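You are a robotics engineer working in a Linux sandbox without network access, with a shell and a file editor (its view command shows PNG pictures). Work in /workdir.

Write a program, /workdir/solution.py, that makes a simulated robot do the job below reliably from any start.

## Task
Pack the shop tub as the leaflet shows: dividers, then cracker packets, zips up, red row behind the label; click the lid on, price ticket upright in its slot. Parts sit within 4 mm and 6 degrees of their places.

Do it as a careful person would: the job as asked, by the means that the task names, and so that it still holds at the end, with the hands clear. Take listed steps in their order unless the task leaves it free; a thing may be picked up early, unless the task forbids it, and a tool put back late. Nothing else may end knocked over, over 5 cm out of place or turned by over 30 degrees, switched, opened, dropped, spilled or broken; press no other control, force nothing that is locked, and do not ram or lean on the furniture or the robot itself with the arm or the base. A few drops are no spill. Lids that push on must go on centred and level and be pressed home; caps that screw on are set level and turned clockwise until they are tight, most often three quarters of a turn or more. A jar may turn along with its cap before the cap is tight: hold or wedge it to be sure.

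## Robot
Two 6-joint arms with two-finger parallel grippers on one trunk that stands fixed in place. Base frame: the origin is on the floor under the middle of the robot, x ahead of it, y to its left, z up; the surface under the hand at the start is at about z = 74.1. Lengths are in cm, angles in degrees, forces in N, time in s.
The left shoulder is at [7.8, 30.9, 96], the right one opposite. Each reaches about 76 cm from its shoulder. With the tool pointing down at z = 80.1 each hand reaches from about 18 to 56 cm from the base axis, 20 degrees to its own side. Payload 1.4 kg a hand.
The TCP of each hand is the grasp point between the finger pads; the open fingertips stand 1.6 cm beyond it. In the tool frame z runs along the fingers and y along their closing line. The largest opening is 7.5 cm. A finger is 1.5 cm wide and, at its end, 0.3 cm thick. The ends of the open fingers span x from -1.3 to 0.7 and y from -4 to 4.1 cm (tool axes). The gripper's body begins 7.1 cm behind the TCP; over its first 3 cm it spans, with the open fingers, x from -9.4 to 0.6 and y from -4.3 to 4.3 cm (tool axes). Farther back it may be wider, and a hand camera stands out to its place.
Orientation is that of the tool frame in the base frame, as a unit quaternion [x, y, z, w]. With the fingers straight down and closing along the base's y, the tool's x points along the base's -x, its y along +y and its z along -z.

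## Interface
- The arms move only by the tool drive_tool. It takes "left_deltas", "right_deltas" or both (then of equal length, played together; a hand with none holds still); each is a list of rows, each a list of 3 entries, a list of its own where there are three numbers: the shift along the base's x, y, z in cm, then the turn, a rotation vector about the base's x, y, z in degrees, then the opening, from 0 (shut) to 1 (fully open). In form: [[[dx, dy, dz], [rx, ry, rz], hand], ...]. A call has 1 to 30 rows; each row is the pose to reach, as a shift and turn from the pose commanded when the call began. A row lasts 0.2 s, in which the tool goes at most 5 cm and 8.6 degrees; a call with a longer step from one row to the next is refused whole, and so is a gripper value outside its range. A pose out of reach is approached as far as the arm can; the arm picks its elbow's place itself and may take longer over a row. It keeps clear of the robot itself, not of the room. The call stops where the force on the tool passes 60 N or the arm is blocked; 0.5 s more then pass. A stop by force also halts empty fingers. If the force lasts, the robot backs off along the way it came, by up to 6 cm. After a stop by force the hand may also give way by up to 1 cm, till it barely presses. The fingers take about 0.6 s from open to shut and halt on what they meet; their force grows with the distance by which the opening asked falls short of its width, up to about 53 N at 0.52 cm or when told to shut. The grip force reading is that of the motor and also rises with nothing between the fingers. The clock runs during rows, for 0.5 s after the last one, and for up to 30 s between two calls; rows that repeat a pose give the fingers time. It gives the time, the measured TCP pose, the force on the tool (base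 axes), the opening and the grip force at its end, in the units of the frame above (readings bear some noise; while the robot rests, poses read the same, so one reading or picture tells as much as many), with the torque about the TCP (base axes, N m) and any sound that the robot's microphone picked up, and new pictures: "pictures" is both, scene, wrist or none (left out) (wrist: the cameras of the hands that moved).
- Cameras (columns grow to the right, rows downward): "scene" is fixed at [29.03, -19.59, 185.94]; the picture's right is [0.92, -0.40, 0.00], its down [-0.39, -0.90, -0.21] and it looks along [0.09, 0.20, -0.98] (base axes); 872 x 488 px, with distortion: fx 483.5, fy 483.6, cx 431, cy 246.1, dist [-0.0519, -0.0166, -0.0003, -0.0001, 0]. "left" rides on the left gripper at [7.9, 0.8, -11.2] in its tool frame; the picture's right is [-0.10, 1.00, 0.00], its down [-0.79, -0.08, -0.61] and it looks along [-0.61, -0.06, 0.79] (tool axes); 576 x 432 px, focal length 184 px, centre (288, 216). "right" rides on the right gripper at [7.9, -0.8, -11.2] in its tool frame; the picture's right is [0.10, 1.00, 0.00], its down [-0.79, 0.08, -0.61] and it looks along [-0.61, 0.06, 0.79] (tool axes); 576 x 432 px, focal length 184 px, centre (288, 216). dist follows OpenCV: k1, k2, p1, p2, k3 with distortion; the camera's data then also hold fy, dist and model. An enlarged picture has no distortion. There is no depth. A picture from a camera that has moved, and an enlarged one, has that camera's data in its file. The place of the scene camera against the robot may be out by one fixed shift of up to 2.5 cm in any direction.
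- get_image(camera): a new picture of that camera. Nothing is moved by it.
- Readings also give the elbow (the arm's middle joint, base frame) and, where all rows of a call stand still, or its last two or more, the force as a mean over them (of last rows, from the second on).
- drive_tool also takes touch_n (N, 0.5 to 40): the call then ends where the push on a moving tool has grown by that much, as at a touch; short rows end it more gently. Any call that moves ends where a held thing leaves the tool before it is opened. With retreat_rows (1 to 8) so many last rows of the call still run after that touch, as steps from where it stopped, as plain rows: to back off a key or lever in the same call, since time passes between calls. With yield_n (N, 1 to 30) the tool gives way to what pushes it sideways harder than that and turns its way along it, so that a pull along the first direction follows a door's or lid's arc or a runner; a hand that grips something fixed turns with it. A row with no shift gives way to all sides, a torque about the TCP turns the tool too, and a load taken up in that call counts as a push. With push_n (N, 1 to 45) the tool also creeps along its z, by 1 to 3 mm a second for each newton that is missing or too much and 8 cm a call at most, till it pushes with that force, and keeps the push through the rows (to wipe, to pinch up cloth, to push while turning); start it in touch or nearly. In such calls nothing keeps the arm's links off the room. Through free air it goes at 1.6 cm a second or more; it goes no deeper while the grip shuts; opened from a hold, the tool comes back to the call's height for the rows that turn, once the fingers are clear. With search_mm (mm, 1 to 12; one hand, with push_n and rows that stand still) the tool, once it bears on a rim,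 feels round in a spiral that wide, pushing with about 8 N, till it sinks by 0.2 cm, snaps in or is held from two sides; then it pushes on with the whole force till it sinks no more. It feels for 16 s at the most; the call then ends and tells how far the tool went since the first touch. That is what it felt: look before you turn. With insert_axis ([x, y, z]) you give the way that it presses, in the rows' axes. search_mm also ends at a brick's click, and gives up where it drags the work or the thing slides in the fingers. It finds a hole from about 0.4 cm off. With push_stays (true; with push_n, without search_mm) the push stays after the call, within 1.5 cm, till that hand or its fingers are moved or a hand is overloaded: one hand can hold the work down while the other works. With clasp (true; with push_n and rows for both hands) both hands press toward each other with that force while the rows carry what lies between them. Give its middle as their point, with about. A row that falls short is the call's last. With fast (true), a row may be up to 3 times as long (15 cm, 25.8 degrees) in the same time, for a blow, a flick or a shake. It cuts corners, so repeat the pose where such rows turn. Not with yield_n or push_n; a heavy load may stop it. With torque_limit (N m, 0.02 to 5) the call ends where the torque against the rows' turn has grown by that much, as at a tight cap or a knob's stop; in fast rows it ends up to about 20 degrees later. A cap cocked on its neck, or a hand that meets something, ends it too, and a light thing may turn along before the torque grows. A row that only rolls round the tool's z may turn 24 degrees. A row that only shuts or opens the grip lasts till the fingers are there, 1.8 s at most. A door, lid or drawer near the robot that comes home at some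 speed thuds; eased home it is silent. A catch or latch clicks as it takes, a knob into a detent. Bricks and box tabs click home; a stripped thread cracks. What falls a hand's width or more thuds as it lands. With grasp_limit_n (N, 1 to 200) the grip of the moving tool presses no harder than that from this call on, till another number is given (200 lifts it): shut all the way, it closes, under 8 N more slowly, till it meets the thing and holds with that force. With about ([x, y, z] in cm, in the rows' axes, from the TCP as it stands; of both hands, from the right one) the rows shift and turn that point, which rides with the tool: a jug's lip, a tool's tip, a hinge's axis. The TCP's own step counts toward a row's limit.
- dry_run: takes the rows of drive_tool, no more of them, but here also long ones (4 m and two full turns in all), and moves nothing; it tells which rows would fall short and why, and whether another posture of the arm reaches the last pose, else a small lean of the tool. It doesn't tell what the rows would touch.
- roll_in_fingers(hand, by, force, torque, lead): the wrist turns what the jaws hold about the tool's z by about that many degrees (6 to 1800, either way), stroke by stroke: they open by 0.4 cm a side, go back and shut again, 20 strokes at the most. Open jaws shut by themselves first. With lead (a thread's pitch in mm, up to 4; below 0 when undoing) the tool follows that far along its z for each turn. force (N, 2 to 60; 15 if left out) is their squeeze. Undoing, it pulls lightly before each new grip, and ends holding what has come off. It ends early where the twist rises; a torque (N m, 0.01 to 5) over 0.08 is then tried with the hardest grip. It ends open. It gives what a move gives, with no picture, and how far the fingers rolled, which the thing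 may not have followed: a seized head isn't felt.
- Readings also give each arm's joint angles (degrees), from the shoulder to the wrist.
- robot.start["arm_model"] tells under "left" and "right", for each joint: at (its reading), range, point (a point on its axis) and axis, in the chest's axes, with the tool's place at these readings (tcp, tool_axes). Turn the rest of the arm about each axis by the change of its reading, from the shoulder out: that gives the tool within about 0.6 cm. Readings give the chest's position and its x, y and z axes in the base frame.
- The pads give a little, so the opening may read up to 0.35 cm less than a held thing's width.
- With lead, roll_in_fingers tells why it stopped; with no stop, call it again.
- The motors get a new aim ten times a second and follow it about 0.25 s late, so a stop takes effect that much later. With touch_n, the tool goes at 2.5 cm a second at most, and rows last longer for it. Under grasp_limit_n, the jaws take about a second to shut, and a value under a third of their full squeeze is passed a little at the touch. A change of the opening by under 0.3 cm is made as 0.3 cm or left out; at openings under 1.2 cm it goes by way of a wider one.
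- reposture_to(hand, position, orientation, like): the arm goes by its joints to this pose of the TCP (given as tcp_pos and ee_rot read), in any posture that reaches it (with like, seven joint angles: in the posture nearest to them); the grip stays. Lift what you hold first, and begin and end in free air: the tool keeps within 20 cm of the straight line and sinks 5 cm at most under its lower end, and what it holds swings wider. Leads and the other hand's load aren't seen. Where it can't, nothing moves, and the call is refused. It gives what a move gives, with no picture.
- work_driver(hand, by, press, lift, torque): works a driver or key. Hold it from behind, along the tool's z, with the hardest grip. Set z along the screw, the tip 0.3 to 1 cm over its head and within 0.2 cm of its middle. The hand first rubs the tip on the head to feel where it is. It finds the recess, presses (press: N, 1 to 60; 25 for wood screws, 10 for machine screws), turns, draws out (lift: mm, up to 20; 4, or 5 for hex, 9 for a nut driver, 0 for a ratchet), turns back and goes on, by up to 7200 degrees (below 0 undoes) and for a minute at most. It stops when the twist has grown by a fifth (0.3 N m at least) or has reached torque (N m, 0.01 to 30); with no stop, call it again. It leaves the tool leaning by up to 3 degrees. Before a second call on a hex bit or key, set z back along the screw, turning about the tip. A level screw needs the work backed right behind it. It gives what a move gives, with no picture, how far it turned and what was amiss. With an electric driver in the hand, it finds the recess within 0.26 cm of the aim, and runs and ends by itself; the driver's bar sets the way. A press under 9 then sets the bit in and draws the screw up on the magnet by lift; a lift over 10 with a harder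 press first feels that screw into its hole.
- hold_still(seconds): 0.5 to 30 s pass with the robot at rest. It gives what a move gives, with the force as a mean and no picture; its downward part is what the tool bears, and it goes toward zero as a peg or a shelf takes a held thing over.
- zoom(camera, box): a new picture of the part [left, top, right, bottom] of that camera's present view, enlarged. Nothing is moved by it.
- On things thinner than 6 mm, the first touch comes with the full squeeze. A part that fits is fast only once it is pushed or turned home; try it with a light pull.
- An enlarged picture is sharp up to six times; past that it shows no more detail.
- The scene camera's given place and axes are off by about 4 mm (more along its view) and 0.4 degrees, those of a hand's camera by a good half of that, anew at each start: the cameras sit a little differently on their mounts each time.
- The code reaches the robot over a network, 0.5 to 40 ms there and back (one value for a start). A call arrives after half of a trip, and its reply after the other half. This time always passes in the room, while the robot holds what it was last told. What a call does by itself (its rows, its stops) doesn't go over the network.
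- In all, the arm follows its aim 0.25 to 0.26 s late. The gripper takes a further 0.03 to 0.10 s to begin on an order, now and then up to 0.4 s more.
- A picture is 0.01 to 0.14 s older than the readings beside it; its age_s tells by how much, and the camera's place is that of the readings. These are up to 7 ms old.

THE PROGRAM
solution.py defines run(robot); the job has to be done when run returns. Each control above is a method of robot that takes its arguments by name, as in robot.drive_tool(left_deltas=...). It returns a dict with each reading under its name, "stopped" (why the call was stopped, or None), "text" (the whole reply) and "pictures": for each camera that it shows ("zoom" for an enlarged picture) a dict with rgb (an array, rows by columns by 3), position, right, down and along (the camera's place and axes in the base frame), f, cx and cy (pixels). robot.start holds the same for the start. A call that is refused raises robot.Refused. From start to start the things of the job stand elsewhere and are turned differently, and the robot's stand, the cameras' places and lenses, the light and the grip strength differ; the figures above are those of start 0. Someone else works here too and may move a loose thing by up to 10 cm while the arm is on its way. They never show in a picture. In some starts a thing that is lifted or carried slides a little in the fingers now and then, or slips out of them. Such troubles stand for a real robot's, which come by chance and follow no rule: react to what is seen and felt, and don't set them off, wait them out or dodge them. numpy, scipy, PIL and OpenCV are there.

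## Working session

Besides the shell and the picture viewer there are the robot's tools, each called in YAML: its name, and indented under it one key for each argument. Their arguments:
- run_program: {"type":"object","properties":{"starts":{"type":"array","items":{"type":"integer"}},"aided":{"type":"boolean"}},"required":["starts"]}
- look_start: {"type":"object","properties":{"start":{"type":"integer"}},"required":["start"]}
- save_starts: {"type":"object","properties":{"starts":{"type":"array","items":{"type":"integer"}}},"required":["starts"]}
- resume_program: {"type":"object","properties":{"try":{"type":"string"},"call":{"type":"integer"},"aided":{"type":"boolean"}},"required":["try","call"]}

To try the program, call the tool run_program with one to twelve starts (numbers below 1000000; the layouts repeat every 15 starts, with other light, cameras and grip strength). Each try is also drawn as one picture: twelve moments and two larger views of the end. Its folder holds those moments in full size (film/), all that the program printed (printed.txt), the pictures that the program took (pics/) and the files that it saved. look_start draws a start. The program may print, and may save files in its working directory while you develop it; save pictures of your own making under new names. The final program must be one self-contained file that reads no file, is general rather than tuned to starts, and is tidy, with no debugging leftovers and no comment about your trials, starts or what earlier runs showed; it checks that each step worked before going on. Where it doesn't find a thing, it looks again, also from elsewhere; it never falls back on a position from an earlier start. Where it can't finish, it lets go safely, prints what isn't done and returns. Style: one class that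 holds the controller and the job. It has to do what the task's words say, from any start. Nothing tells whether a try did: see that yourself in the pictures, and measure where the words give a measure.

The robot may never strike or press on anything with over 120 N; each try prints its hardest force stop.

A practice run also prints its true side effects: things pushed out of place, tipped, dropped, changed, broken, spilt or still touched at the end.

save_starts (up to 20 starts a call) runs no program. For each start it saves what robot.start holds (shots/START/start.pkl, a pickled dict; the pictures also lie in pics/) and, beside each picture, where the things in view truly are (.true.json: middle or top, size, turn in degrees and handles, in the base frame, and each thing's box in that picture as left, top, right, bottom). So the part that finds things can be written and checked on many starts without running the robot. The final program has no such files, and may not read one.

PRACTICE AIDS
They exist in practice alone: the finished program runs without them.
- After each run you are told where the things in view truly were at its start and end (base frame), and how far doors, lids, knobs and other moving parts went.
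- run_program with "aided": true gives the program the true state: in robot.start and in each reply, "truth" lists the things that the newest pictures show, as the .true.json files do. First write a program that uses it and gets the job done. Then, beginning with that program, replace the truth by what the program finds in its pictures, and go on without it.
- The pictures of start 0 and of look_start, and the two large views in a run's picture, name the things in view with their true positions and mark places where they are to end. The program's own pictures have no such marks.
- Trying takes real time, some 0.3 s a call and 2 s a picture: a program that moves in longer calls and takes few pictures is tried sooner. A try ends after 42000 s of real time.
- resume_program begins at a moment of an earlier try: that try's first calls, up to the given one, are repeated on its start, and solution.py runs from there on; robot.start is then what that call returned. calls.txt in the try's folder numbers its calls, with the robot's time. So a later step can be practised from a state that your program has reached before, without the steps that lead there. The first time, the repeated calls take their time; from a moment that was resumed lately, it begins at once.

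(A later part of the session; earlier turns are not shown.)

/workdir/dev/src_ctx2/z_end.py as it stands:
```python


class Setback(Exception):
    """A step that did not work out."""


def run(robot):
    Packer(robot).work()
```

```bash
cd /workdir && sed -n 1,430p src/e_job.py
```

```text
    # ------------------------------------------------------------ survey

    def prepare_job(self):
        def upright(length, width, height):
            return -length, length, -width, width, 0, height

        def plate(name, make, length, height):
            return self.new_thing(name, make(), upright(length, PLATE.half, height), enough=.5, arm=self.left,
                                  shapes=(make(), make(False)), wrinkled=False, post=SIDE_POST,
                                  bite=-.3, opening=2.1, widths=(EMPTY, .3), release=1.2, squeeze=200, rolls=9)

        def packet(shape):
            return self.new_thing('packet', shape, upright(PACKET.width, PACKET.half, PACKET.height), enough=.5,
                                  arm=self.right, shapes=(shape, shape), wrinkled=True, post=FRONT_POST,
                                  bite=1., opening=2.4, widths=(-1, .28), release=1., squeeze=12, rolls=6)

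        self.tub = self.new_thing('tub', tub_model(), upright(TUB.length, TUB.width, TUB.height), enough=.55)
        self.rack = self.new_thing('rack', rack_model(), (-RACK.length, RACK.length, -8.4, 5.9, 0, RACK.height),
                                   [(0, RACK.pitch), (1.5, 0)], enough=.45)
        self.tray = self.new_thing('tray', tray_model(), upright(10.45, 8.85, TRAY.height),
                                   [(0, TRAY.row), (TRAY.pitch, 0)], enough=.42)
        self.lid = self.new_thing('lid', lid_model(), upright(LID.length, LID.width, LID.top), arm=self.left,
                                  shapes=[lid_model()] * 2, wrinkled=False, post=SIDE_POST,
                                  bite=-.1, opening=3., widths=(1., 2.1), release=3., squeeze=200, rolls=21)
        self.ticket = plate('ticket', ticket_model, TICKET.width, TICKET.height)
        self.shorts = [plate('short divider', short_model, PLATE.short, PLATE.height) for _ in range(2)]
        self.longs = [plate('long divider', long_model, PLATE.long, PLATE.height) for _ in range(3)]
        self.packets = [packet(packet_model()) for _ in range(12)]
        for slot, part in enumerate([self.ticket, *self.shorts, *self.longs], -3):
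            part.home = self.rack, shift(0, slot * RACK.pitch, RACK.foot)
            self.assume(part, *part.home, sigmas(.05, .3))
        for k, part in enumerate(self.packets):
            part.home = self.tray, shift((k % 3 - 1) * TRAY.pitch, (k // 3 - 1.5) * TRAY.row, TRAY.foot)
            part.settled = False
            self.assume(part, *part.home, sigmas(.1, 1.))
        for thing in (self.tub, self.rack, self.tray, self.lid):
            self.assume_standing(thing, shift(-100, 0))
            thing.origin = None
        self.site = None

    def other(self, arm):
        return self.left if arm is self.right else self.right

    def parts_of(self, stand):
        return [part for part in self.things if part.parent is stand]

    def near(self, thing, pose, length, angle):
        return (np.abs(untwist(inverse(pose) @ self.pose(thing))) < sigmas(length, angle)).all()

    def park(self, arm, post=SIDE_POST):
        """Takes a hand out of the other's way, to where its camera overlooks the packing place."""
        x, y, z, yaw, pitch = post
        pose = shift(x, y * arm.side, z) @ tool(yaw * arm.side, pitch)
        if np.linalg.norm(self.pose(arm)[:3, 3] - pose[:3, 3]) > 3:
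            self.travel(arm, pose, None if self.carried(arm) else 1.2)

    def discover(self, arm, thing, middle, extent, yaws=np.arange(-145, -34, 6.)):
        """Finds a thing somewhere round middle, from one lookout after another."""
        for aside, yaw, pitch, distance in ((0, 0, 20, 42), (8, 20, 25, 38), (-8, -20, 25, 38), (0, 0, 40, 42)):
            point = np.array([middle[0] - 3, middle[1] + aside, ORIGIN[2]])
            poses = (self.vantage(arm, point, self.bearing(arm, point) / 2 + yaw, pitch + more, 0, distance + more / 2)
                     for more in range(0, 31, 5))
            if self.lookout(arm, poses) and self.find(arm, thing, middle, extent, yaws):
                return
        raise Setback('the %s was not found' % thing.name)

    def overlook(self, arm, pose, yaw, pitch, roll, distance):
        """Takes a camera over a place, from the side that yaw gives, leaning as the reach asks."""
        point = apply(pose, (0, -1, 3))
        bearing = self.bearing(arm, point)
        poses = (self.vantage(arm, point, bearing + yaw, pitch + more * np.cos(yaw * DEG),
                              roll - more * np.sin(yaw * DEG), distance + more / 4) for more in range(0, 31, 5))
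        return self.lookout(arm, poses)

    def calibrate(self, arm, thing):
        """Looks at a thing from several sides, which brings out the arm's hidden errors."""
        for side in ((0, 25, 0, 30), (60, 10, -15, 27), (0, 15, 15, 28), (-65, 10, 20, 28), (-20, 35, -15, 36)):
            if self.overlook(arm, self.pose(thing), *side):
                self.locate(arm, thing)

    def sample_tints(self, view):
        """The colour that shines through each packet's shoulder, and on how many px it shows."""
        u, w = np.mgrid[-1.6:1.7:.15, 5.4:7.3:.15].reshape(2, -1)
        picture, samples = np.log(cv2.GaussianBlur(view.rgb, (0, 0), 1.5) + 5), np.zeros((12, 3))
        for sample, packet in zip(samples, self.packets):
            pose = inverse(self.eye(view.arm)) @ self.pose(packet)
            eye = inverse(pose)[:3, 3] - (0, 0, 6.5)
            points = apply(pose, np.c_[u, np.sign(eye[1]) * np.minimum((8.3 - w) / 2.4, .9), w])
            spots = project(view, points)
            clear = ((spots > 2) & (spots < np.array(picture.shape[1::-1]) - 3)).all(1)
            self.cover(view, packet)
            for cover, blocks in view.covers:
                clear &= ~hidden(apply(inverse(cover), points), inverse(cover)[:3, 3], blocks + (-.2, .2))
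            if clear.sum() > 20:
                red, green, blue = picture[tuple(spots[clear].round().astype(int).T[::-1])].T
                facing = max(abs(eye[1]) / np.linalg.norm(eye) - .15, 0)
                sample[:] = np.mean(red - green), np.mean(blue - green), clear.mean() * facing
        return samples

    def sort_packets(self):
        """Tells the packets' colours, three of each, from as many looks as it takes to be sure."""
        arm, tray, names = self.right, self.tray, np.repeat(list(COLOURS), 3)
        wanted = np.array([COLOURS[name] for name in names])
        wanted -= wanted.mean(0)
        looks, doubt = [], 1.
        for yaw, pitch, distance in ((0, 25, 34), (-20, 15, 32), (20, 35, 36), (25, 15, 30), (-25, 30, 34)):
            facing = heading(self.pose(tray)) + 90 - self.bearing(arm, self.pose(tray)[:3, 3])
            if self.overlook(arm, self.pose(tray), facing + yaw, pitch, 0, distance):
                self.locate(arm, tray)
                shoulders = [apply(self.pose(packet), (0, 0, 7)) for packet in self.packets]
                looks.append(self.sample_tints(self.photograph(arm, shoulders, 3.)))
            if len(looks) < 3:
                continue
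            samples, weights, tints = np.array(looks)[..., :2], np.array(looks)[..., 2:] + 1e-6, np.zeros((12, 2))
            for _ in range(8):
                casts = ((samples - tints) * weights).sum(1, keepdims=True) / weights.sum(1, keepdims=True)
                tints = ((samples - casts) * weights).sum(0) / weights.sum(0)
            tints = (tints - tints.mean(0)) * wanted.std() / tints.std(0).mean()
            costs = np.square(tints[:, None] - wanted).sum(2)
            rows, chosen = linear_sum_assignment(costs)
            doubt = costs[rows, chosen].sum() / np.square(wanted).sum()
            for packet, name in zip(self.packets, names[chosen]):
                packet.name = name + ' packet'
            if (names[costs.argmin(1)] == names[chosen]).all() and weights.sum(0).min() > .2:
                break
        if doubt > .4:
            raise Setback('the packets\' colours could not be told')

    def survey(self):
        for arm in self.arms:
            self.park(arm)
        self.discover(self.right, self.tray, (50, -27), (14, 22))
        self.calibrate(self.right, self.tray)
        self.sort_packets()
        self.park(self.right)
        self.discover(self.left, self.rack, (50, 32), (16, 24))
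        self.calibrate(self.left, self.rack)
        self.discover(self.left, self.lid, (70, 35), (17, 21))
        self.discover(self.left, self.tub, (55, 0), (12, 20))
        self.seek(self.right, self.tub)

    def seek(self, arm, thing):
        """Searches for a thing round its last known place, first without moving."""
        pose = self.pose(thing)
        around = pose[:2, 3], (12, 12), heading(pose) + SWING
        if not self.find(arm, thing, *around):
            self.park(self.other(arm))
            self.discover(arm, thing, *around)

    def locate(self, arm, thing, *beside):
        """Looks at a standing thing again, and at those beside; searches for it if it is no longer where it was."""
        view = self.photograph(arm, self.extent(thing, *beside))
        if not self.track(view, thing):
            return self.seek(arm, thing)
        for other in beside:
            self.track(view, other)

    # ------------------------------------------------------------ shifting things on the table

    def approach(self, arm, stand, choose, rise, opening):
        """Hovers over the grasp that choose() gives in the frame of stand, until a look confirms it."""
        for _ in range(5):
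            grasp = choose()
            if grasp is None:
                raise OutOfReach('the %s is out of reach' % stand.name)
            before = self.pose(stand) @ grasp
            self.travel(arm, self.above(arm, before, rise), opening)
            hover = self.pose(arm)
            self.locate(arm, stand)
            moved = untwist(inverse(before) @ self.pose(stand) @ grasp) / sigmas(1, 6)
            stayed = np.linalg.norm(self.pose(arm)[:3, 3] - hover[:3, 3]) < 1.5
            if np.linalg.norm(moved) < 1 and stayed and self.reaches(arm, self.pose(stand) @ grasp):
                return grasp
        raise Setback('the %s does not stay in its place' % stand.name)

    def descend(self, arm, target, touch=12):
        """Comes down on a pose from straight above; returns by how much it was stopped short."""
        over = shift(z=2.5) @ target
        self.glide(arm, over if self.reaches(arm, over) else self.above(arm, target, 2.5))
        for _ in range(3):
            self.glide(arm, target, touch_n=touch)
            short = self.pose(arm)[2, 3] - target[2, 3]
            if short > -.15 and (short < .3 or arm.force[2] > 4):
                break
        return short

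    def berth(self, stand, *poses):
        """How far a stand would stay from the other things on its way through the poses."""
        points = box_points(stand.hull)
        way = [blend(a, b, part) for a, b in zip(poses, poses[1:]) for part in np.linspace(.15, 1, 7)] or poses
        return self.room(np.vstack([apply(pose, points) for pose in way]), stand, *self.parts_of(stand)).min()

    def detours(self, stand, goal):
        """Poses by way of which a stand may slide to goal, those that keep clear of the other things first."""
        start = self.pose(stand)
        poses = [blend(start, goal, .5), shift(y=goal[1, 3] - start[1, 3]) @ start, shift(goal[0, 3] - start[0, 3]) @ start]
        poses += [shift(x, y) @ blend(start, goal, part) for part in (0, .5) for x in (-3, -7) for y in (0, -3, 3)]
        return sorted(poses, key=lambda pose: -min(self.berth(stand, start, pose, goal), 1.5))

    def first_grip(self, arm, stand, grasps, opening, *poses):
        """The first grasp that the arm reaches with the stand at each pose, clear of the other things."""
        probes, own = self.probes(arm, opening), self.parts_of(stand) if stand is self.tub else []
        for grasp in grasps:
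            if (all(self.reaches(arm, pose @ grasp, shift(z=1.5) @ pose @ grasp) for pose in poses)
                    and self.headroom(apply(poses[0] @ grasp, probes), stand, *own) > .15):
                return grasp
        return None

    def slide(self, arm, stand, goal, grasps, opening):
        """Takes a stand by a wall and slides it to goal, round whatever is in the way."""
        self.park(self.other(arm))
        grasp = self.approach(arm, stand, lambda: self.first_grip(arm, stand, grasps, opening, self.pose(stand), goal),
                              max(12 - grasps[0][2, 3], 5), opening)
        start = self.pose(stand)
        stand.origin = start if stand.origin is None else stand.origin
        if self.descend(arm, start @ grasp) > .5:
            self.lift(arm, 3, 7)
            return
        detour = next((pose for pose in self.detours(stand, goal) if self.reaches(arm, pose @ grasp)), start)
        self.set_grip(arm, 0, grasp_limit_n=30)
        with suppress(Slipped):
            self.glide(arm, *(shift(z=.3) @ pose @ grasp for pose in (start, detour, goal)), goal @ grasp, pace=1.)
        self.set_grip(arm, opening)
        self.assume_standing(stand, self.pose(arm) @ inverse(grasp), 1., 6.)
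        self.lift(arm, 3, 9)
        self.locate(arm, stand)

    def slide_tub(self, goal):
        """Slides the tub by an end wall or by its lid's ridge, with the hand that stands more upright there."""
        tub, options = self.tub, []
        aside, depth = (-.5, -.3) if any(part.wrinkled for part in self.parts_of(tub)) else (0, .7)
        for arm in self.arms:
            grasps = [shift(-arm.side * (TUB.length - .1), v, TUB.height - depth) @ tool(90, pitch)
                      for pitch in range(15, 51, 5) for v in (aside, aside - TUB.row)]
            if self.lid.parent is tub:
                grasps = [shift(z=LID.seat + LID.top) @ tool(flip, pitch) for pitch in (15, 30) for flip in (0, 180)]
            grasp = self.first_grip(arm, tub, grasps, 2.6, shift(1.) @ self.pose(tub), goal)
            if grasp is not None and not self.carried(arm):
                options.append((grasp[2, 2], arm, grasps))
        if not options:
            raise OutOfReach('the tub is out of reach')
        _, arm, grasps = min(options, key=lambda option: option[0])
        self.slide(arm, tub, goal, grasps, 2.6)
        self.locate(self.other(arm), tub)

    def fetch_tub(self):
        """Brings the tub to a place where both hands reach all of it."""
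        if self.site is None:
            self.site = max((on_table(x, y) @ turn(W, -90) for x in (37, 35.5, 34) for y in (-1, 1, -3)),
                            key=lambda pose: min(self.berth(self.tub, pose), 3.5))
        for _ in range(4):
            if self.near(self.tub, self.site, 1.5, 7):
                return
            with suppress(OutOfReach):
                self.slide_tub(self.site)
        raise Setback('the tub could not be brought to the packing place')

    def slide_tray(self, goal):
        """Slides the tray by the front wall of an empty pocket."""
        pockets = [packet.home[1] for packet in self.packets if packet.parent is not self.tray]
        grasps = [pocket @ shift(u, -1.38, TRAY.height - TRAY.foot - .2) @ tool(flip, pitch)
                  for pocket in pockets for flip, u in ((180, 1.5), (0, -1.5), (0, 0)) for pitch in (15, 25)]
        self.slide(self.right, self.tray, goal, grasps, 1.8)

    def bring_tray(self, packet):
        """Slides the tray as little as it takes to have all its packets within reach, or at least this one."""
        tray, start = self.tray, self.pose(self.tray)
        moves = sorted(product(range(-14, 1, 2), range(-10, 5, 2), (0, -12, 12)),
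                       key=lambda move: np.linalg.norm(np.multiply(move, (1, 1.5, .4))))
        goals = [shift(x, y) @ start @ turn(W, angle) for x, y, angle in moves[1:]]
        for wanted, spare in ((self.parts_of(tray), 2.), ([packet], 1.)):
            for goal in goals:
                if (self.berth(tray, goal) > 1.5 and self.berth(tray, start, self.detours(tray, goal)[0], goal) > 1
                        and all(self.least_roll(part, shift(spare) @ goal @ part.base) <= part.rolls
                                for part in wanted[::-1])):
                    return self.slide_tray(goal)
        raise Setback('the %s cannot be brought within reach' % packet.name)

    def slide_rack(self, goal):
        """Slides the rack by a pair of bars from which the divider is gone."""
        grasps = [shift(0, v, RACK.height + .8) @ tool(flip, pitch, out * roll) for roll in (0, 5, 10, 15)
                  for v in (2 * RACK.pitch, 0) for pitch in (15, 25) for flip, out in ((0, 1), (180, -1))]
        self.slide(self.left, self.rack, goal, grasps, 2.1)

    def drag(self, arm, spot, way):
        """Presses the fingertip down from a spot and draws it along; returns the shift that it made."""
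        self.glide(arm, spot @ shift(z=-1.5), spot, pace=.8)
        self.press(arm, 3)
        start = self.pose(arm)
        self.glide(arm, shift(*way) @ start, pace=.6, wait=1, push_n=3, insert_axis=[0, 0, -1])
        end = self.pose(arm)
        self.glide(arm, end @ shift(z=-1), pace=.6)
        walled_in = self.room(end[None, :3, 3])[0] < -1
        self.lift(arm, *(10, 11) if walled_in else (2, 7))
        return shift(*(end - start)[:2, 3])

    def drag_lid(self, way, spots, opening, tilts):
        """Draws the lid over the table, with the lower fingertip pressed down from one of the spots."""
        arm, lid = self.left, self.lid
        grasps = [shift(*spot) @ tool(flip, pitch, out * tilt) @ shift(0, -out * opening / 2, -TIP) for tilt in tilts
                  for spot in spots for pitch in (15, 25, 5, 35) for flip, out in ((0, 1), (180, -1))]

        def choose():
            return self.first_grip(arm, lid, grasps, opening, self.pose(lid), shift(*way) @ self.pose(lid))

        grasp = self.approach(arm, lid, choose, 4., opening)
        self.assume_standing(lid, self.drag(arm, self.pose(lid) @ grasp, way) @ self.pose(lid), 1.2, 7.)
        self.locate(arm, lid)

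    def bring_lid(self):
        """Draws the lid in until its ridge can be taken, and the rack too where that is in the way."""
        lid, arm = self.lid, self.left
        behind_ridge = 10, [(0, 1.5, LID.top + .5)], 0., range(10, 46, 5)
        in_slot = 6, [(u, .35, LID.top + .5) for u in (0, -2, 2)], 1.55, (54, 58, 62)
        hooks = behind_ridge, in_slot, (6, [(0, -4.5, LID.height + .7)], 0., (45, 50, 55, 60))
        for _ in range(10):
            pose = self.pose(lid)
            inward = -self.outward(arm, pose)
            ways = np.arange(0, 26.)
            rolls = [self.least_roll(lid, shift(*way * inward) @ pose) for way in ways]
            free = next((way - 1 for way in ways[1:] if self.berth(lid, shift(*way * inward) @ pose) < 1.2), ways[-1])
            enough, easy = (next((way for way, roll in zip(ways, rolls) if roll <= most), ways[-1])
                            for most in (lid.rolls - 3, 6))
            if rolls[0] <= 9 or (rolls[0] <= lid.rolls and free < 3):
                return
            if free < enough:
                self.slide_rack(shift(*min(easy - free + 1, 12) * inward) @ self.pose(self.rack))
                continue
            for most, *hook in hooks:
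                with suppress(OutOfReach):
                    self.drag_lid(min(easy, free, most) * inward, *hook)
                    break
        raise Setback('the lid could not be drawn within reach')

    # ------------------------------------------------------------ taking and setting parts

    def grasps(self, part, pose):
        """The reachable grasps on the top of a part at this pose, those with the least roll first."""
        arm, top = part.arm, shift(z=part.hull[2, 1] + part.bite)
        for roll in range(0, part.rolls + 1, 3):
            for flip in (0, 180)[::arm.side]:
                outward = np.sign((pose @ tool(flip))[:3, 1] @ self.outward(arm, pose))
                for pitch in (15, 20, 25, 10):
                    grasp = top @ tool(flip, pitch, outward * roll)
                    if (self.reaches(arm, pose @ grasp, shift(z=2) @ pose @ grasp)
                            and self.raised(arm, pose @ grasp, 7) is not None):
                        yield roll, grasp, top @ tool(flip, pitch)

    def least_roll(self, part, pose):
        return next(self.grasps(part, pose), (90,))[0]

    def facing(self, arm, pose, grasp):
        """The way round, of the two that look alike, in which an arm can hold a part at a pose."""
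        return next((half for half in (np.eye(4), turn(W, 180)) if self.reaches(arm, pose @ half @ grasp)), None)

    def seize(self, arm, part, grasp, squeeze, widths):
        """Shuts the fingers on a part; opens them again unless they halt within the widths."""
        opening = arm.width
        try:
            self.set_grip(arm, 0, grasp_limit_n=squeeze)
        except Slipped:  # drawn out of the other hand
            self.set_grip(arm, 0)
        if not widths[0] < arm.width < widths[1]:
            self.set_grip(arm, opening)
            return False
        part.grasp, part.settled = grasp, False
        self.assume(part, arm, inverse(grasp), np.zeros(6))
        self.loosen(part, sigmas((.3, .05, .25), (4, 4, 1) if part.fallen else (.7, 1.2, .7)), grasp)
        return True

    def take(self, part, hover):
        """Takes a standing part by its top, in a way that lets the arm bring it to hover in the tub's frame."""
        arm, stand = part.arm, part.parent or part

        def choose():
            for _, grasp, held in self.grasps(part, self.pose(part)):
                if self.facing(arm, shift(.7) @ self.pose(self.tub) @ hover, held) is not None:
                    part.grasp = held
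                    return inverse(self.pose(stand)) @ self.pose(part) @ grasp
            return None

        self.park(self.other(arm), part.post)
        for _ in range(2):
            grasp = self.approach(arm, stand, choose, 5., 1.5 if stand is self.tub else part.opening)
            part.source = self.pose(part)
            taken = (self.descend(arm, self.pose(stand) @ grasp) < .45
                     and self.seize(arm, part, part.grasp, part.squeeze, part.widths))
            self.lift(arm, *(10, 11) if stand is self.tub else (3, 7))
            if taken:
                return
        raise (Setback if stand is part else Slipped)('the %s could not be taken' % part.name)

    def miss(self, part, goal):
        """How far a part is from goal in the tub's frame: at its foot, or at its middle once it is let go."""
        middle = shift(z=part.hull[2, 1] / 2 * (not self.is_arm(part.parent)))
        return np.abs(untwist(inverse(self.pose(self.tub) @ goal @ middle) @ self.pose(part) @ middle))

    def inspect(self, arm, part):
        """Looks at the tub and at a part that the arm is setting into it; tells whether a camera saw the part."""
        seen = False
        for eye in (self.other(arm), arm):
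            view = self.photograph(eye, self.extent(self.tub, part), 1.)
            self.track(view, self.tub)
            if not part.wrinkled or self.height(self.pose(part)) > TUB.height - 1:
                seen |= self.track(view, part)
        return seen

    def bring(self, part, goal, **options):
        return self.glide(part.parent, self.pose(self.tub) @ goal @ inverse(self.in_hand(part)), **options)

    def carry(self, part, hover):
        """Carries a held part to hover in the tub's frame; returns the way round that it faces."""
        arm, tub = part.parent, self.tub
        for _ in range(4):
            self.park(self.other(arm), part.post)
            before, grasp = self.pose(tub), inverse(self.in_hand(part))
            half = self.facing(arm, before @ hover, grasp)
            if half is None:
                self.site = NEAR_SITE
            else:
                self.travel(arm, before @ hover @ half @ grasp)
            self.locate(self.other(arm), tub, part)
            if half is not None and np.linalg.norm((self.pose(tub) - before)[:2, 3]) < 1.5:
                return half
            self.fetch_tub()
        raise Setback('the %s could not be brought over the tub' % part.name)

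    def lower(self, part, place, stages, slack):
        """Lowers a held part, setting it right at each stage; tells whether it got to its place."""
```

```bash
cd /workdir && sed -n 430,840p src/e_job.py; cat src/z_end.py
```

```text
        """Lowers a held part, setting it right at each stage; tells whether it got to its place."""
        for halt in stages:
            for _ in range(4):
                self.bring(part, place @ halt.offset, touch_n=8)
                if not self.inspect(part.parent, part) and halt is stages[0]:
                    self.assume(part, None, inverse(on_table()) @ part.source, np.zeros(6))
                    raise Slipped('the %s has not come with the hand' % part.name)
                miss = self.miss(part, place @ halt.offset)
                if miss[2] > .7:
                    return False
                if (miss < halt.tolerance).all():
                    break
        self.bring(part, place, touch_n=8, pace=.4)
        return (self.miss(part, place) < slack).all()

    def let_go(self, part, place):
        arm = part.parent
        self.relax(arm)
        self.set_grip(arm, part.release)
        self.assume(part, self.tub, place, sigmas((.15, .1, .3), (1.5, 2, 1)))
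        self.lift(arm, 5, 8)
        self.inspect(arm, part)

    def insert(self, part, place, stages, slack, fasten=lambda arm: True):
        """Sets a part into its place in the tub's frame; where it is stopped, it tries a little aside."""
        hover = shift(z=.5) @ place @ stages[0].offset
        for _ in range(8):
            try:
                if part.fallen and self.recover(part, place, shift(.7) @ NEAR_SITE @ hover, slack):
                    return
                if not self.is_arm(part.parent):
                    self.take(part, hover)
                goal = place @ self.carry(part, hover)
                aside = turn(W, 137.5 * part.stops)[:3, 0] * np.sqrt(part.stops / 3) * stages[1].tolerance[:3]
                if self.lower(part, goal @ shift(*aside), stages, slack) and fasten(part.parent):
                    self.let_go(part, goal)
                    if (self.miss(part, goal) < slack).all():
                        return
                else:
                    self.relax(part.parent)
                    self.bring(part, goal @ stages[0].offset)
                    self.jolt(part)
                    part.stops, part.post = part.stops + 1, FRONT_POST if part.post == SIDE_POST else SIDE_POST
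            except Slipped:
                self.lose(part)
        raise Setback('the %s does not go into its place' % part.name)

    # ------------------------------------------------------------ parts that have fallen

    def lose(self, part):
        part.fallen, part.shape, part.source = True, part.shapes[1], self.pose(part)
        self.assume_standing(part, shift(-100, 0))

    def look_round(self, arm, part, middle, extent, distance):
        """Pairs of pictures of a place from all sides, each with its camera's pose and what may hide the part."""
        place, views = shift(middle[0], middle[1] + 1, middle[2] - 3), []
        corners = middle + box_points([(-extent, extent), (-extent, extent), (-3, 3)])
        corners = corners[np.hypot(*(corners - middle).T[:2]) < 1.1 * extent]
        self.park(self.other(arm))
        for yaw, pitch, roll in ((65, 10, -20), (20, -12, 0), (0, 22, 0), (-75, 0, 12)):
            if not self.overlook(arm, place, yaw, pitch, roll, distance):
                continue
            for aside in (0, 3.5):
                self.glide(arm, shift(*-aside * self.outward(arm, self.pose(arm))) @ self.pose(arm), pace=1.2)
                view = self.photograph(arm, corners)
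                for stand in (self.tray, self.rack, self.tub):
                    self.track(view, stand)
                self.cover(view, part)
                view.eye = self.eye(arm)
                views.append(view)
        return views

    def hunt(self, part):
        """Searches for a part round where it was last known, then farther off; a closer look settles each find."""
        last = apply(part.source, part.hull.mean(1))
        places = [(np.r_[last[:2] + aside, ORIGIN[2] + 3], 15)
                  for aside in ((0, 0), (12, 0), (-6, 14), (-6, -14), (14, 20), (14, -20))]
        for middle, wide in (places[0], (last - 2 * W, 6), *places[1:]):
            for extent, distance, enough in ((wide, 34, .55), (8.5, 27, .8)):
                self.assume_standing(part, shift(-100, 0))
                arm = part.arm if abs(middle[1]) < 10 else self.left if middle[1] > 0 else self.right
                found = self.make_out(self.look_round(arm, part, middle, extent, distance), part, middle, extent)
                middle = apply(found.pose, part.hull.mean(1))
                if found.merit < enough:
                    break
            else:
                part.source = found.pose
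                return self.assume(part, None, inverse(on_table()) @ found.pose, sigmas(.12, 1.2))
        raise Setback('the %s has fallen and was not found' % part.name)

    def holds(self, part):
        """The ways to take a part that lies anyhow: by its top, by its faces at another side, or by two sides."""
        length, half, height = part.hull[:, 1]
        top, openings = shift(z=height + part.bite), (part.opening - .4, part.widths[1] + .8)
        for narrow, pitch, flip, roll in product((0, 1), (15, 25, 5, -8), (0, 180), (0, -10, 10, -20, 20)):
            yield Record(grasp=top @ tool(flip, pitch, roll), held=top @ tool(flip, pitch), opening=openings[narrow],
                         widths=part.widths, squeeze=part.squeeze, top=True, flat=False,
                         cost=narrow / 2 + abs(roll) / 25 + abs(pitch - 15) / 60)
        if part is self.lid:
            return
        spots = [(u, w, np.sign(u) * 90) for u in (-length, length) for w in (.27 * height, .5 * height)]
        spots += [(u, 0, 180) for u in ((0, 1.5 - length, length - 1.5) if length > 4 else (0,))]
        for (u, w, angle), flip, pitch in product(spots, (0, 180), range(-45, 46, 15)):
            grasp = shift(u, 0, w) @ turn(V, angle) @ shift(z=-.3) @ tool(flip, pitch)
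            yield Record(grasp=grasp, held=grasp, opening=half + 1.8, widths=(max(half - .1, EMPTY), 2 * half + .4),
                         squeeze=part.squeeze, top=False, flat=False, cost=1 + abs(pitch) / 90)
        if length > 4:
            yaw, width, spots = 0, height, [(u, 0, height / 2) for u in (-4.4, 4.4)]
        else:
            yaw, width, spots = 90, 2 * length, [(0, 0, height * share) for share in (.42, .25, .58)]
        rolls = (0, -12, 12) if part.wrinkled else (0,)
        for spot, side, flip, pitch, roll in product(spots, (-90, 90), (0, 180), range(-30, 46, 15), rolls):
            dip = 0 if part.wrinkled else max(np.sin(pitch * DEG) * TIP_CORNERS)
            face = shift(*spot) @ turn(U, side) @ turn(W, yaw) @ shift(z=dip - .65 * half)
            grasp = face @ tool(flip, pitch, roll) @ shift(z=-TIP)
            yield Record(grasp=grasp, held=grasp, opening=width + 1., widths=(width - 1.2, width + .6),
                         squeeze=20 if length > 4 else 4, top=False, flat=not part.wrinkled,
                         cost=1.2 + abs(pitch) / 60 + abs(roll) / 30)

    def risk(self, part, target, opening):
        """How much a hand at target would crowd the table and the other things, or shut on them."""
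        points = apply(target @ shift(z=-.6), hand_points(opening, .5))
        room = np.minimum(self.room(points, part, exact=True), points[:, 2] - ORIGIN[2])
        between = apply(target, box_points([TIP_CORNERS, (-.4 * opening, .4 * opening), (0, TIP - .5)], .2))
        return np.maximum(.3 - room, 0).sum() + 30 * (self.room(between, part, exact=True) < 0).any() * (opening > 0)

    def safest(self, part, holds, suits):
        """The hold that is least risky, counting it as a risk if it does not suit: the risk, the arm, the hold."""
        pose, best = self.pose(part), (np.inf, np.inf, None, None)
        for hold, arm in product(sorted(holds, key=lambda hold: hold.cost), self.arms):
            target = pose @ hold.grasp
            if (hold.cost < best[0] and target[2, 2] < -.55 and self.reaches(arm, target, target @ shift(z=-4))
                    and self.reaches(arm, shift(*self.outward(arm, pose) + 2 * W) @ target)):
                risk = self.risk(part, target, hold.opening)
                if hold.cost + risk < best[0] and not suits(arm, hold):
                    risk += 6
                if hold.cost + risk < best[0]:
                    best = hold.cost + risk, risk, arm, hold
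        return best[1:]

    def make_room(self, part):
        """Slides a stand away from a part that has fallen on the table beside it; tells whether there was one."""
        points = apply(self.pose(part), box_points(part.hull, 1.))
        feet = points[points[:, 2] < ORIGIN[2] + .6]

        def gap(stand, pose, spots):
            local = apply(inverse(pose), spots)[:, :2]
            return np.maximum(stand.hull[:2, 0] - local, local - stand.hull[:2, 1]).max(1).min(initial=4.)

        for stand, slide in ((self.tub, self.slide_tub), (self.tray, self.slide_tray), (self.rack, self.slide_rack)):
            start = self.pose(stand)
            goals = [shift(*way) @ start for way in sorted(product(range(-6, 5, 2), range(-6, 7, 2)), key=np.linalg.norm)]
            goal = max(goals, key=lambda goal: gap(stand, goal, points) - 9 * (self.berth(stand, goal) < 1))
            if len(feet) and gap(stand, start, feet) > -1 and gap(stand, goal, points) > gap(stand, start, points) + 1:
                with suppress(OutOfReach):
                    slide(goal)
                    return True
        return False

    def nudge(self, part):
        """Draws a fallen part by a fingertip to where it is easier to take; tells whether there is such a place."""
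        pose, way = self.pose(part), ZERO
        points, middle = apply(pose, box_points(part.hull, 1.)), apply(pose, part.hull.mean(1))

        def cramp(way):
            far = min(np.hypot(*(middle + way - arm.chain.points[0])[:2]) for arm in self.arms) - 45
            room = self.room(points + way + 3 * W, part, exact=True)
            return np.square(np.maximum(3 - room, 0)).mean() + max(far, 0) / 10

        def suits(arm, tip):
            ends = [shift(*share * way) @ pose @ tip.grasp for share in (.5, 1)]
            return self.reaches(arm, *ends) and all(self.risk(part, end, 0) < 1.5 for end in ends)

        for _ in range(14):
            way = min((way + (x, y, 0) for x, y in product((0, -.5, .5), repeat=2)), key=cramp)
        if np.linalg.norm(way) < .9:
            return False
        back = -way / np.linalg.norm(way)
        spots = (apply(pose, np.unique(box_points(part.hull * [[1], [0], [1]], 2.), axis=0)) + middle) / 2
        spots = [(spot + (part.hull[1, 1] + .6) * W, 1 + np.linalg.norm(spot - middle + back) / 2) for spot in spots]
        if points[:, 2].min() < ORIGIN[2] + .6:
            behind = middle + (((points - middle) @ back).max() + 1.5) * back
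            spots.append((np.r_[behind[:2], ORIGIN[2] + 1], 0))
        tips = [Record(grasp=inverse(pose) @ shift(*spot) @ tool(yaw, pitch) @ shift(z=-TIP), opening=0.,
                       cost=cost + pitch / 100 + tool(yaw)[:3, 0] @ back / 4)
                for spot, cost in spots for yaw in range(-120, 121, 30) for pitch in (5, 30, 45)]
        risk, arm, tip = self.safest(part, tips, suits)
        if risk < 1.5:
            self.close_in(arm, part, tip)
            part.source = self.drag(arm, self.pose(part) @ tip.grasp, way) @ pose
        return risk < 1.5

    def close_in(self, arm, part, hold):
        """Brings a hand to just short of its hold on a fallen part, looking on the way."""
        self.park(self.other(arm))
        self.travel(arm, self.above(arm, self.pose(part) @ hold.grasp @ shift(z=-4), 7), hold.opening)
        for back in (4, 2):
            view = self.photograph(arm, self.extent(part), 5.)
            for thing in (self.tray, self.rack, self.tub, part):
                self.track(view, thing)
            self.glide(arm, self.pose(part) @ hold.grasp @ shift(z=-back), touch_n=10)

    def pick_up(self, arm, part, hold):
        self.close_in(arm, part, hold)
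        self.track(self.photograph(arm, self.extent(part)), part)
        target = self.pose(part) @ hold.grasp
        self.glide(arm, target @ shift(z=-1.2), target, touch_n=8, pace=.4)
        if hold.flat and abs(self.pose(part)[2, 1]) > .99:
            self.press(arm, 4, 16)
        if (inverse(target) @ self.pose(arm))[2, 3] > -.6:
            self.seize(arm, part, hold.held, hold.squeeze, hold.widths)
        self.lift(arm, 10, 11)

    def meeting(self, part, giver, held, openings, hover):
        """Where the other hand best takes a held part by its top: the joints' margin, the part's pose, the grasp."""
        taker, options = self.other(giver), [(-1, None, None)]
        holding = apply(held, np.vstack([hand_points(opening) for opening in openings]))
        taking = hand_points(part.opening)
        needed = np.where(taking[:, 2] > -2, .4, 1.9) + .3 * len(openings)
        grasps = [shift(z=part.hull[2, 1] + part.bite) @ tool(flip, pitch) for pitch in (15, 25, 5) for flip in (0, 180)]
        grasps = [grasp for grasp in grasps if (cdist(holding, apply(grasp, taking)) > needed).all()
                  and self.facing(taker, hover, grasp) is not None]

        def ease(arm, pose):
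            if apply(pose, (-4.4, 0, -20))[1] * arm.side < 7 or pose[2, 2] > .2:
                return -1
            sets = [self.joints_for(arm, pose @ shift(z=-back)) for back in (0, 8)]
            return min(-1 if joints is None else np.abs(arm.limits.T - joints).min() for joints in sets)

        for quaternion in np.random.default_rng(0).normal(size=(1500 * bool(grasps), 4)):
            pose = frame(from_quaternion(quaternion), (44, 0, ORIGIN[2] + 23)) @ shift(*-part.hull.mean(1))
            giving = ease(giver, pose @ held)
            options += [(min(giving, ease(taker, pose @ grasp)), pose, grasp) for grasp in grasps if giving > 0]
        return max(options, key=lambda option: option[0])

    def hand_over(self, part, hover):
        """Passes a part to the other hand, which takes it by its top; tells whether that worked."""
        giver, taker, width = part.parent, self.other(part.parent), part.parent.width
        for _ in range(4):
            _, pose, grasp = self.meeting(part, giver, inverse(self.in_hand(part)), [width], hover)
            if pose is None:
                break
            self.park(taker)
            self.travel(giver, pose @ inverse(self.in_hand(part)))
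            self.travel(taker, self.pose(part) @ grasp @ shift(z=-8), part.opening)
            for back in (5, 2.5, 0):
                for arm in (giver, taker):
                    self.track(self.photograph(arm, self.extent(part)), part)
                self.glide(taker, *(self.pose(part) @ grasp @ shift(z=-depth) for depth in (back + 2, back)), pace=.6)
            taken = self.seize(taker, part, grasp, part.squeeze, (part.widths[0], .8))
            if taken:
                self.set_grip(giver, width + 1.4)
            free = giver if taken else taker
            self.glide(free, self.pose(free) @ shift(z=-7), pace=1.)
            if taken:
                return True
            self.jolt(part)
        return False

    def set_down(self, arm):
        """Lays what a hand holds on the freest spot of the table."""
        part = self.carried(arm)
        if part is None:
            return
        probes = self.probes(arm, arm.width + 1.5)
        hand = frame(part.source[:3, :3]) @ shift(*-part.hull.mean(1)) @ inverse(self.in_hand(part))
        hand = shift(z=-apply(hand, probes)[:, 2].min()) @ hand
        body = apply(self.in_hand(part), box_points(part.hull))
        targets = [on_table(x, y) @ turn(W, yaw) @ hand
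                   for yaw, x, y in product((0, -45, 45, -90, 90), (32, 40, 48), range(-18, 25, 6))]
        target = max(targets, key=lambda pose: (self.reaches(arm, pose, shift(z=4) @ pose),
                                                self.room(apply(pose, probes)).min() > 1.5,
                                                self.room(apply(pose, body)).min()))
        self.park(self.other(arm))
        self.travel(arm, self.above(arm, target, 6))
        self.descend(arm, target, 6)
        self.set_grip(arm, arm.width + 1.5)
        self.lose(part)
        self.lift(arm, 4, 10)

    def recover(self, part, place, hover, slack):
        """Gets a fallen part into a hand that can bring it to hover; tells whether it has fallen into its place."""
        def suits(arm, hold):
            if hold.top:
                return self.facing(arm, hover, hold.held) is not None
            return self.meeting(part, arm, hold.held, hold.widths, hover)[0] > 5

        holds = list(self.holds(part))
        for count in range(8):
            if self.is_arm(part.parent):
                if np.isclose(part.grasp[2, 3], part.hull[2, 1] + part.bite) or self.hand_over(part, hover):
                    part.fallen, part.shape = False, part.shapes[0]
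                    self.fetch_tub()
                    return False
                self.set_down(part.parent)
            self.hunt(part)
            for goal in (place, place @ turn(W, 180)):
                if (self.miss(part, goal) < slack).all() and part is not self.lid:
                    part.fallen, part.shape = False, part.shapes[0]
                    self.assume(part, self.tub, goal, sigmas(.15, 1.5))
                    return True
            risk, arm, hold = self.safest(part, holds, suits)
            if risk > 1.5 and count < 5 and (self.make_room(part) or (risk > 8 or count % 2) and self.nudge(part)):
                continue
            if risk < 25:
                hold.cost += .7
                self.pick_up(arm, part, hold)
        raise Setback('the %s has fallen and could not be picked up' % part.name)

    # ------------------------------------------------------------ the job

    def set_divider(self, plate, place):
        stages = [stage(TUB.height + .5, (.12, .2, .4), (2, 1.2, 1.5)),
                  stage(PLATE.height + .7, (.1, .1, .4), (2, 1, 1)), stage(.6, (.3, .25, .4), (3, 2, 2))]
        self.insert(plate, place, stages, sigmas((.35, .35, .3), (5, 2.5, 3)))

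    def set_packet(self, colour, number, place):
        packet = [packet for packet in self.packets if packet.name.startswith(colour)][number]
        if packet.parent is self.tray and self.least_roll(packet, shift(.5) @ self.pose(packet)) > packet.rolls:
            self.bring_tray(packet)
        stages = [stage(TUB.height + .5, (.2, .2, .5), (2, 2, 3)),
                  stage(PLATE.height + .7, (.12, .25, .4), (2, 1.5, 3)), stage(.8, (.4, .4, .5), (3, 3, 4))]
        self.insert(packet, place, stages, sigmas((.4, .4, .4), (5, 5, 6)))

    def click(self, arm):
        """Presses the lid harder and harder until it is heard to snap on."""
        for force in (15, 25, 35, 45, 45):
            if 'snap' not in self.heard:
                self.press(arm, force, 12)
        self.loosen(self.tub, sigmas((.8, .8, 0), (0, 0, 3)))
        return 'snap' in self.heard

    def close_lid(self):
        lid, tub = self.lid, self.tub
        if lid.parent is None and not lid.fallen:
            self.park(self.right)
            self.discover(self.left, lid, self.pose(lid)[:2, 3], (12, 12), heading(self.pose(lid)) + SWING)
            self.bring_lid()
        self.heard = ''
        stages = [stage(2.5, (.2, .2, .5), 1.5), stage(.9, (.1, .1, .25), (.8, .6, .5))]
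        self.insert(lid, shift(z=LID.seat), stages, sigmas((.7, .7, .4), (5, 5, 3)), self.click)
        self.things = [thing for thing in self.things if thing is not lid]
        tub.shape, tub.hull[2, 1] = placed(lid.shape, shift(z=LID.seat), tub.hull), LID.seat + LID.top
        self.loosen(tub, sigmas((.2, .2, .12), (.1, .1, .5)))

    def set_ticket(self):
        """Dips one corner into the slot and brings it up to the slot's end, so that the other corner fits in."""
        depth = LID.top - LID.floor
        stages = [stage(depth + 1.2, (.2, .2, .4), (2, 1.5, 1.5)),
                  stage(depth + .75, (.12, .08, .2), (2, 1.5, .8), -.3, 8),
                  stage(depth - .25, (.5, .25, .2), (3, 4, 1.5), .2, 8), stage(.4, (.3, .25, .4), 3)]
        self.insert(self.ticket, shift(z=LID.seat + LID.floor), stages, sigmas((.35, .35, .35), (5, 4, 4)))

    def put_back(self, stand, move):
        for _ in range(3):
            if stand.origin is None or self.near(stand, stand.origin, 2, 15):
                return
            move(stand.origin)
        raise Setback('the %s is not back in its place' % stand.name)

    def steps(self):
        floor = shift(z=TUB.floor)
        yield 'finding the things', self.survey
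        yield 'fetching the tub', self.fetch_tub
        for plate, u in zip(self.shorts, (TUB.groove, -TUB.groove)):
            yield 'short divider', partial(self.set_divider, plate, floor @ shift(u) @ turn(W, 90))
        for plate, v in zip(self.longs, (TUB.row, 0, -TUB.row)):
            yield 'long divider', partial(self.set_divider, plate, floor @ shift(0, v))
        for row, colour in enumerate(COLOURS):
            for number in range(3):
                place = floor @ shift((1 - number) * TUB.cell, (row - 1.5) * TUB.row)
                yield colour + ' packet', partial(self.set_packet, colour, number, place)
        yield 'tray back in its place', partial(self.put_back, self.tray, self.slide_tray)
        yield 'lid', self.close_lid
        yield 'ticket', self.set_ticket
        yield 'rack back in its place', partial(self.put_back, self.rack, self.slide_rack)
        for arm in self.arms:
            yield arm.name + ' hand clear', partial(self.park, arm)

    def attempt(self, step):
        """Does a step, afresh after a setback; returns the last setback if it never worked."""
        for _ in range(3):
            try:
                return step()
            except (Setback, self.robot.Refused) as trouble:
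                setback = trouble
        return setback

    def give_up(self):
        for arm in self.arms:
            for move in (partial(self.lift, straight=5, rise=10), self.set_down, self.park):
                with suppress(Setback, self.robot.Refused):
                    move(arm)

    def work(self):
        steps = list(self.steps())
        for count, (_, step) in enumerate(steps):
            setback = self.attempt(step)
            if setback is not None:
                self.give_up()
                print('Stopped: %s. Not done: %s.' % (setback, ', '.join(name for name, _ in steps[count:])))
                return
        print('The tub is packed, its lid is on and the ticket stands in its slot.')


class Setback(Exception):
    """A step that did not work out."""


class OutOfReach(Setback):
    """A thing stands where the hand cannot take it."""


class Slipped(Setback):
    """A thing has left the fingers."""


def run(robot):
    Packer(robot).work()
```

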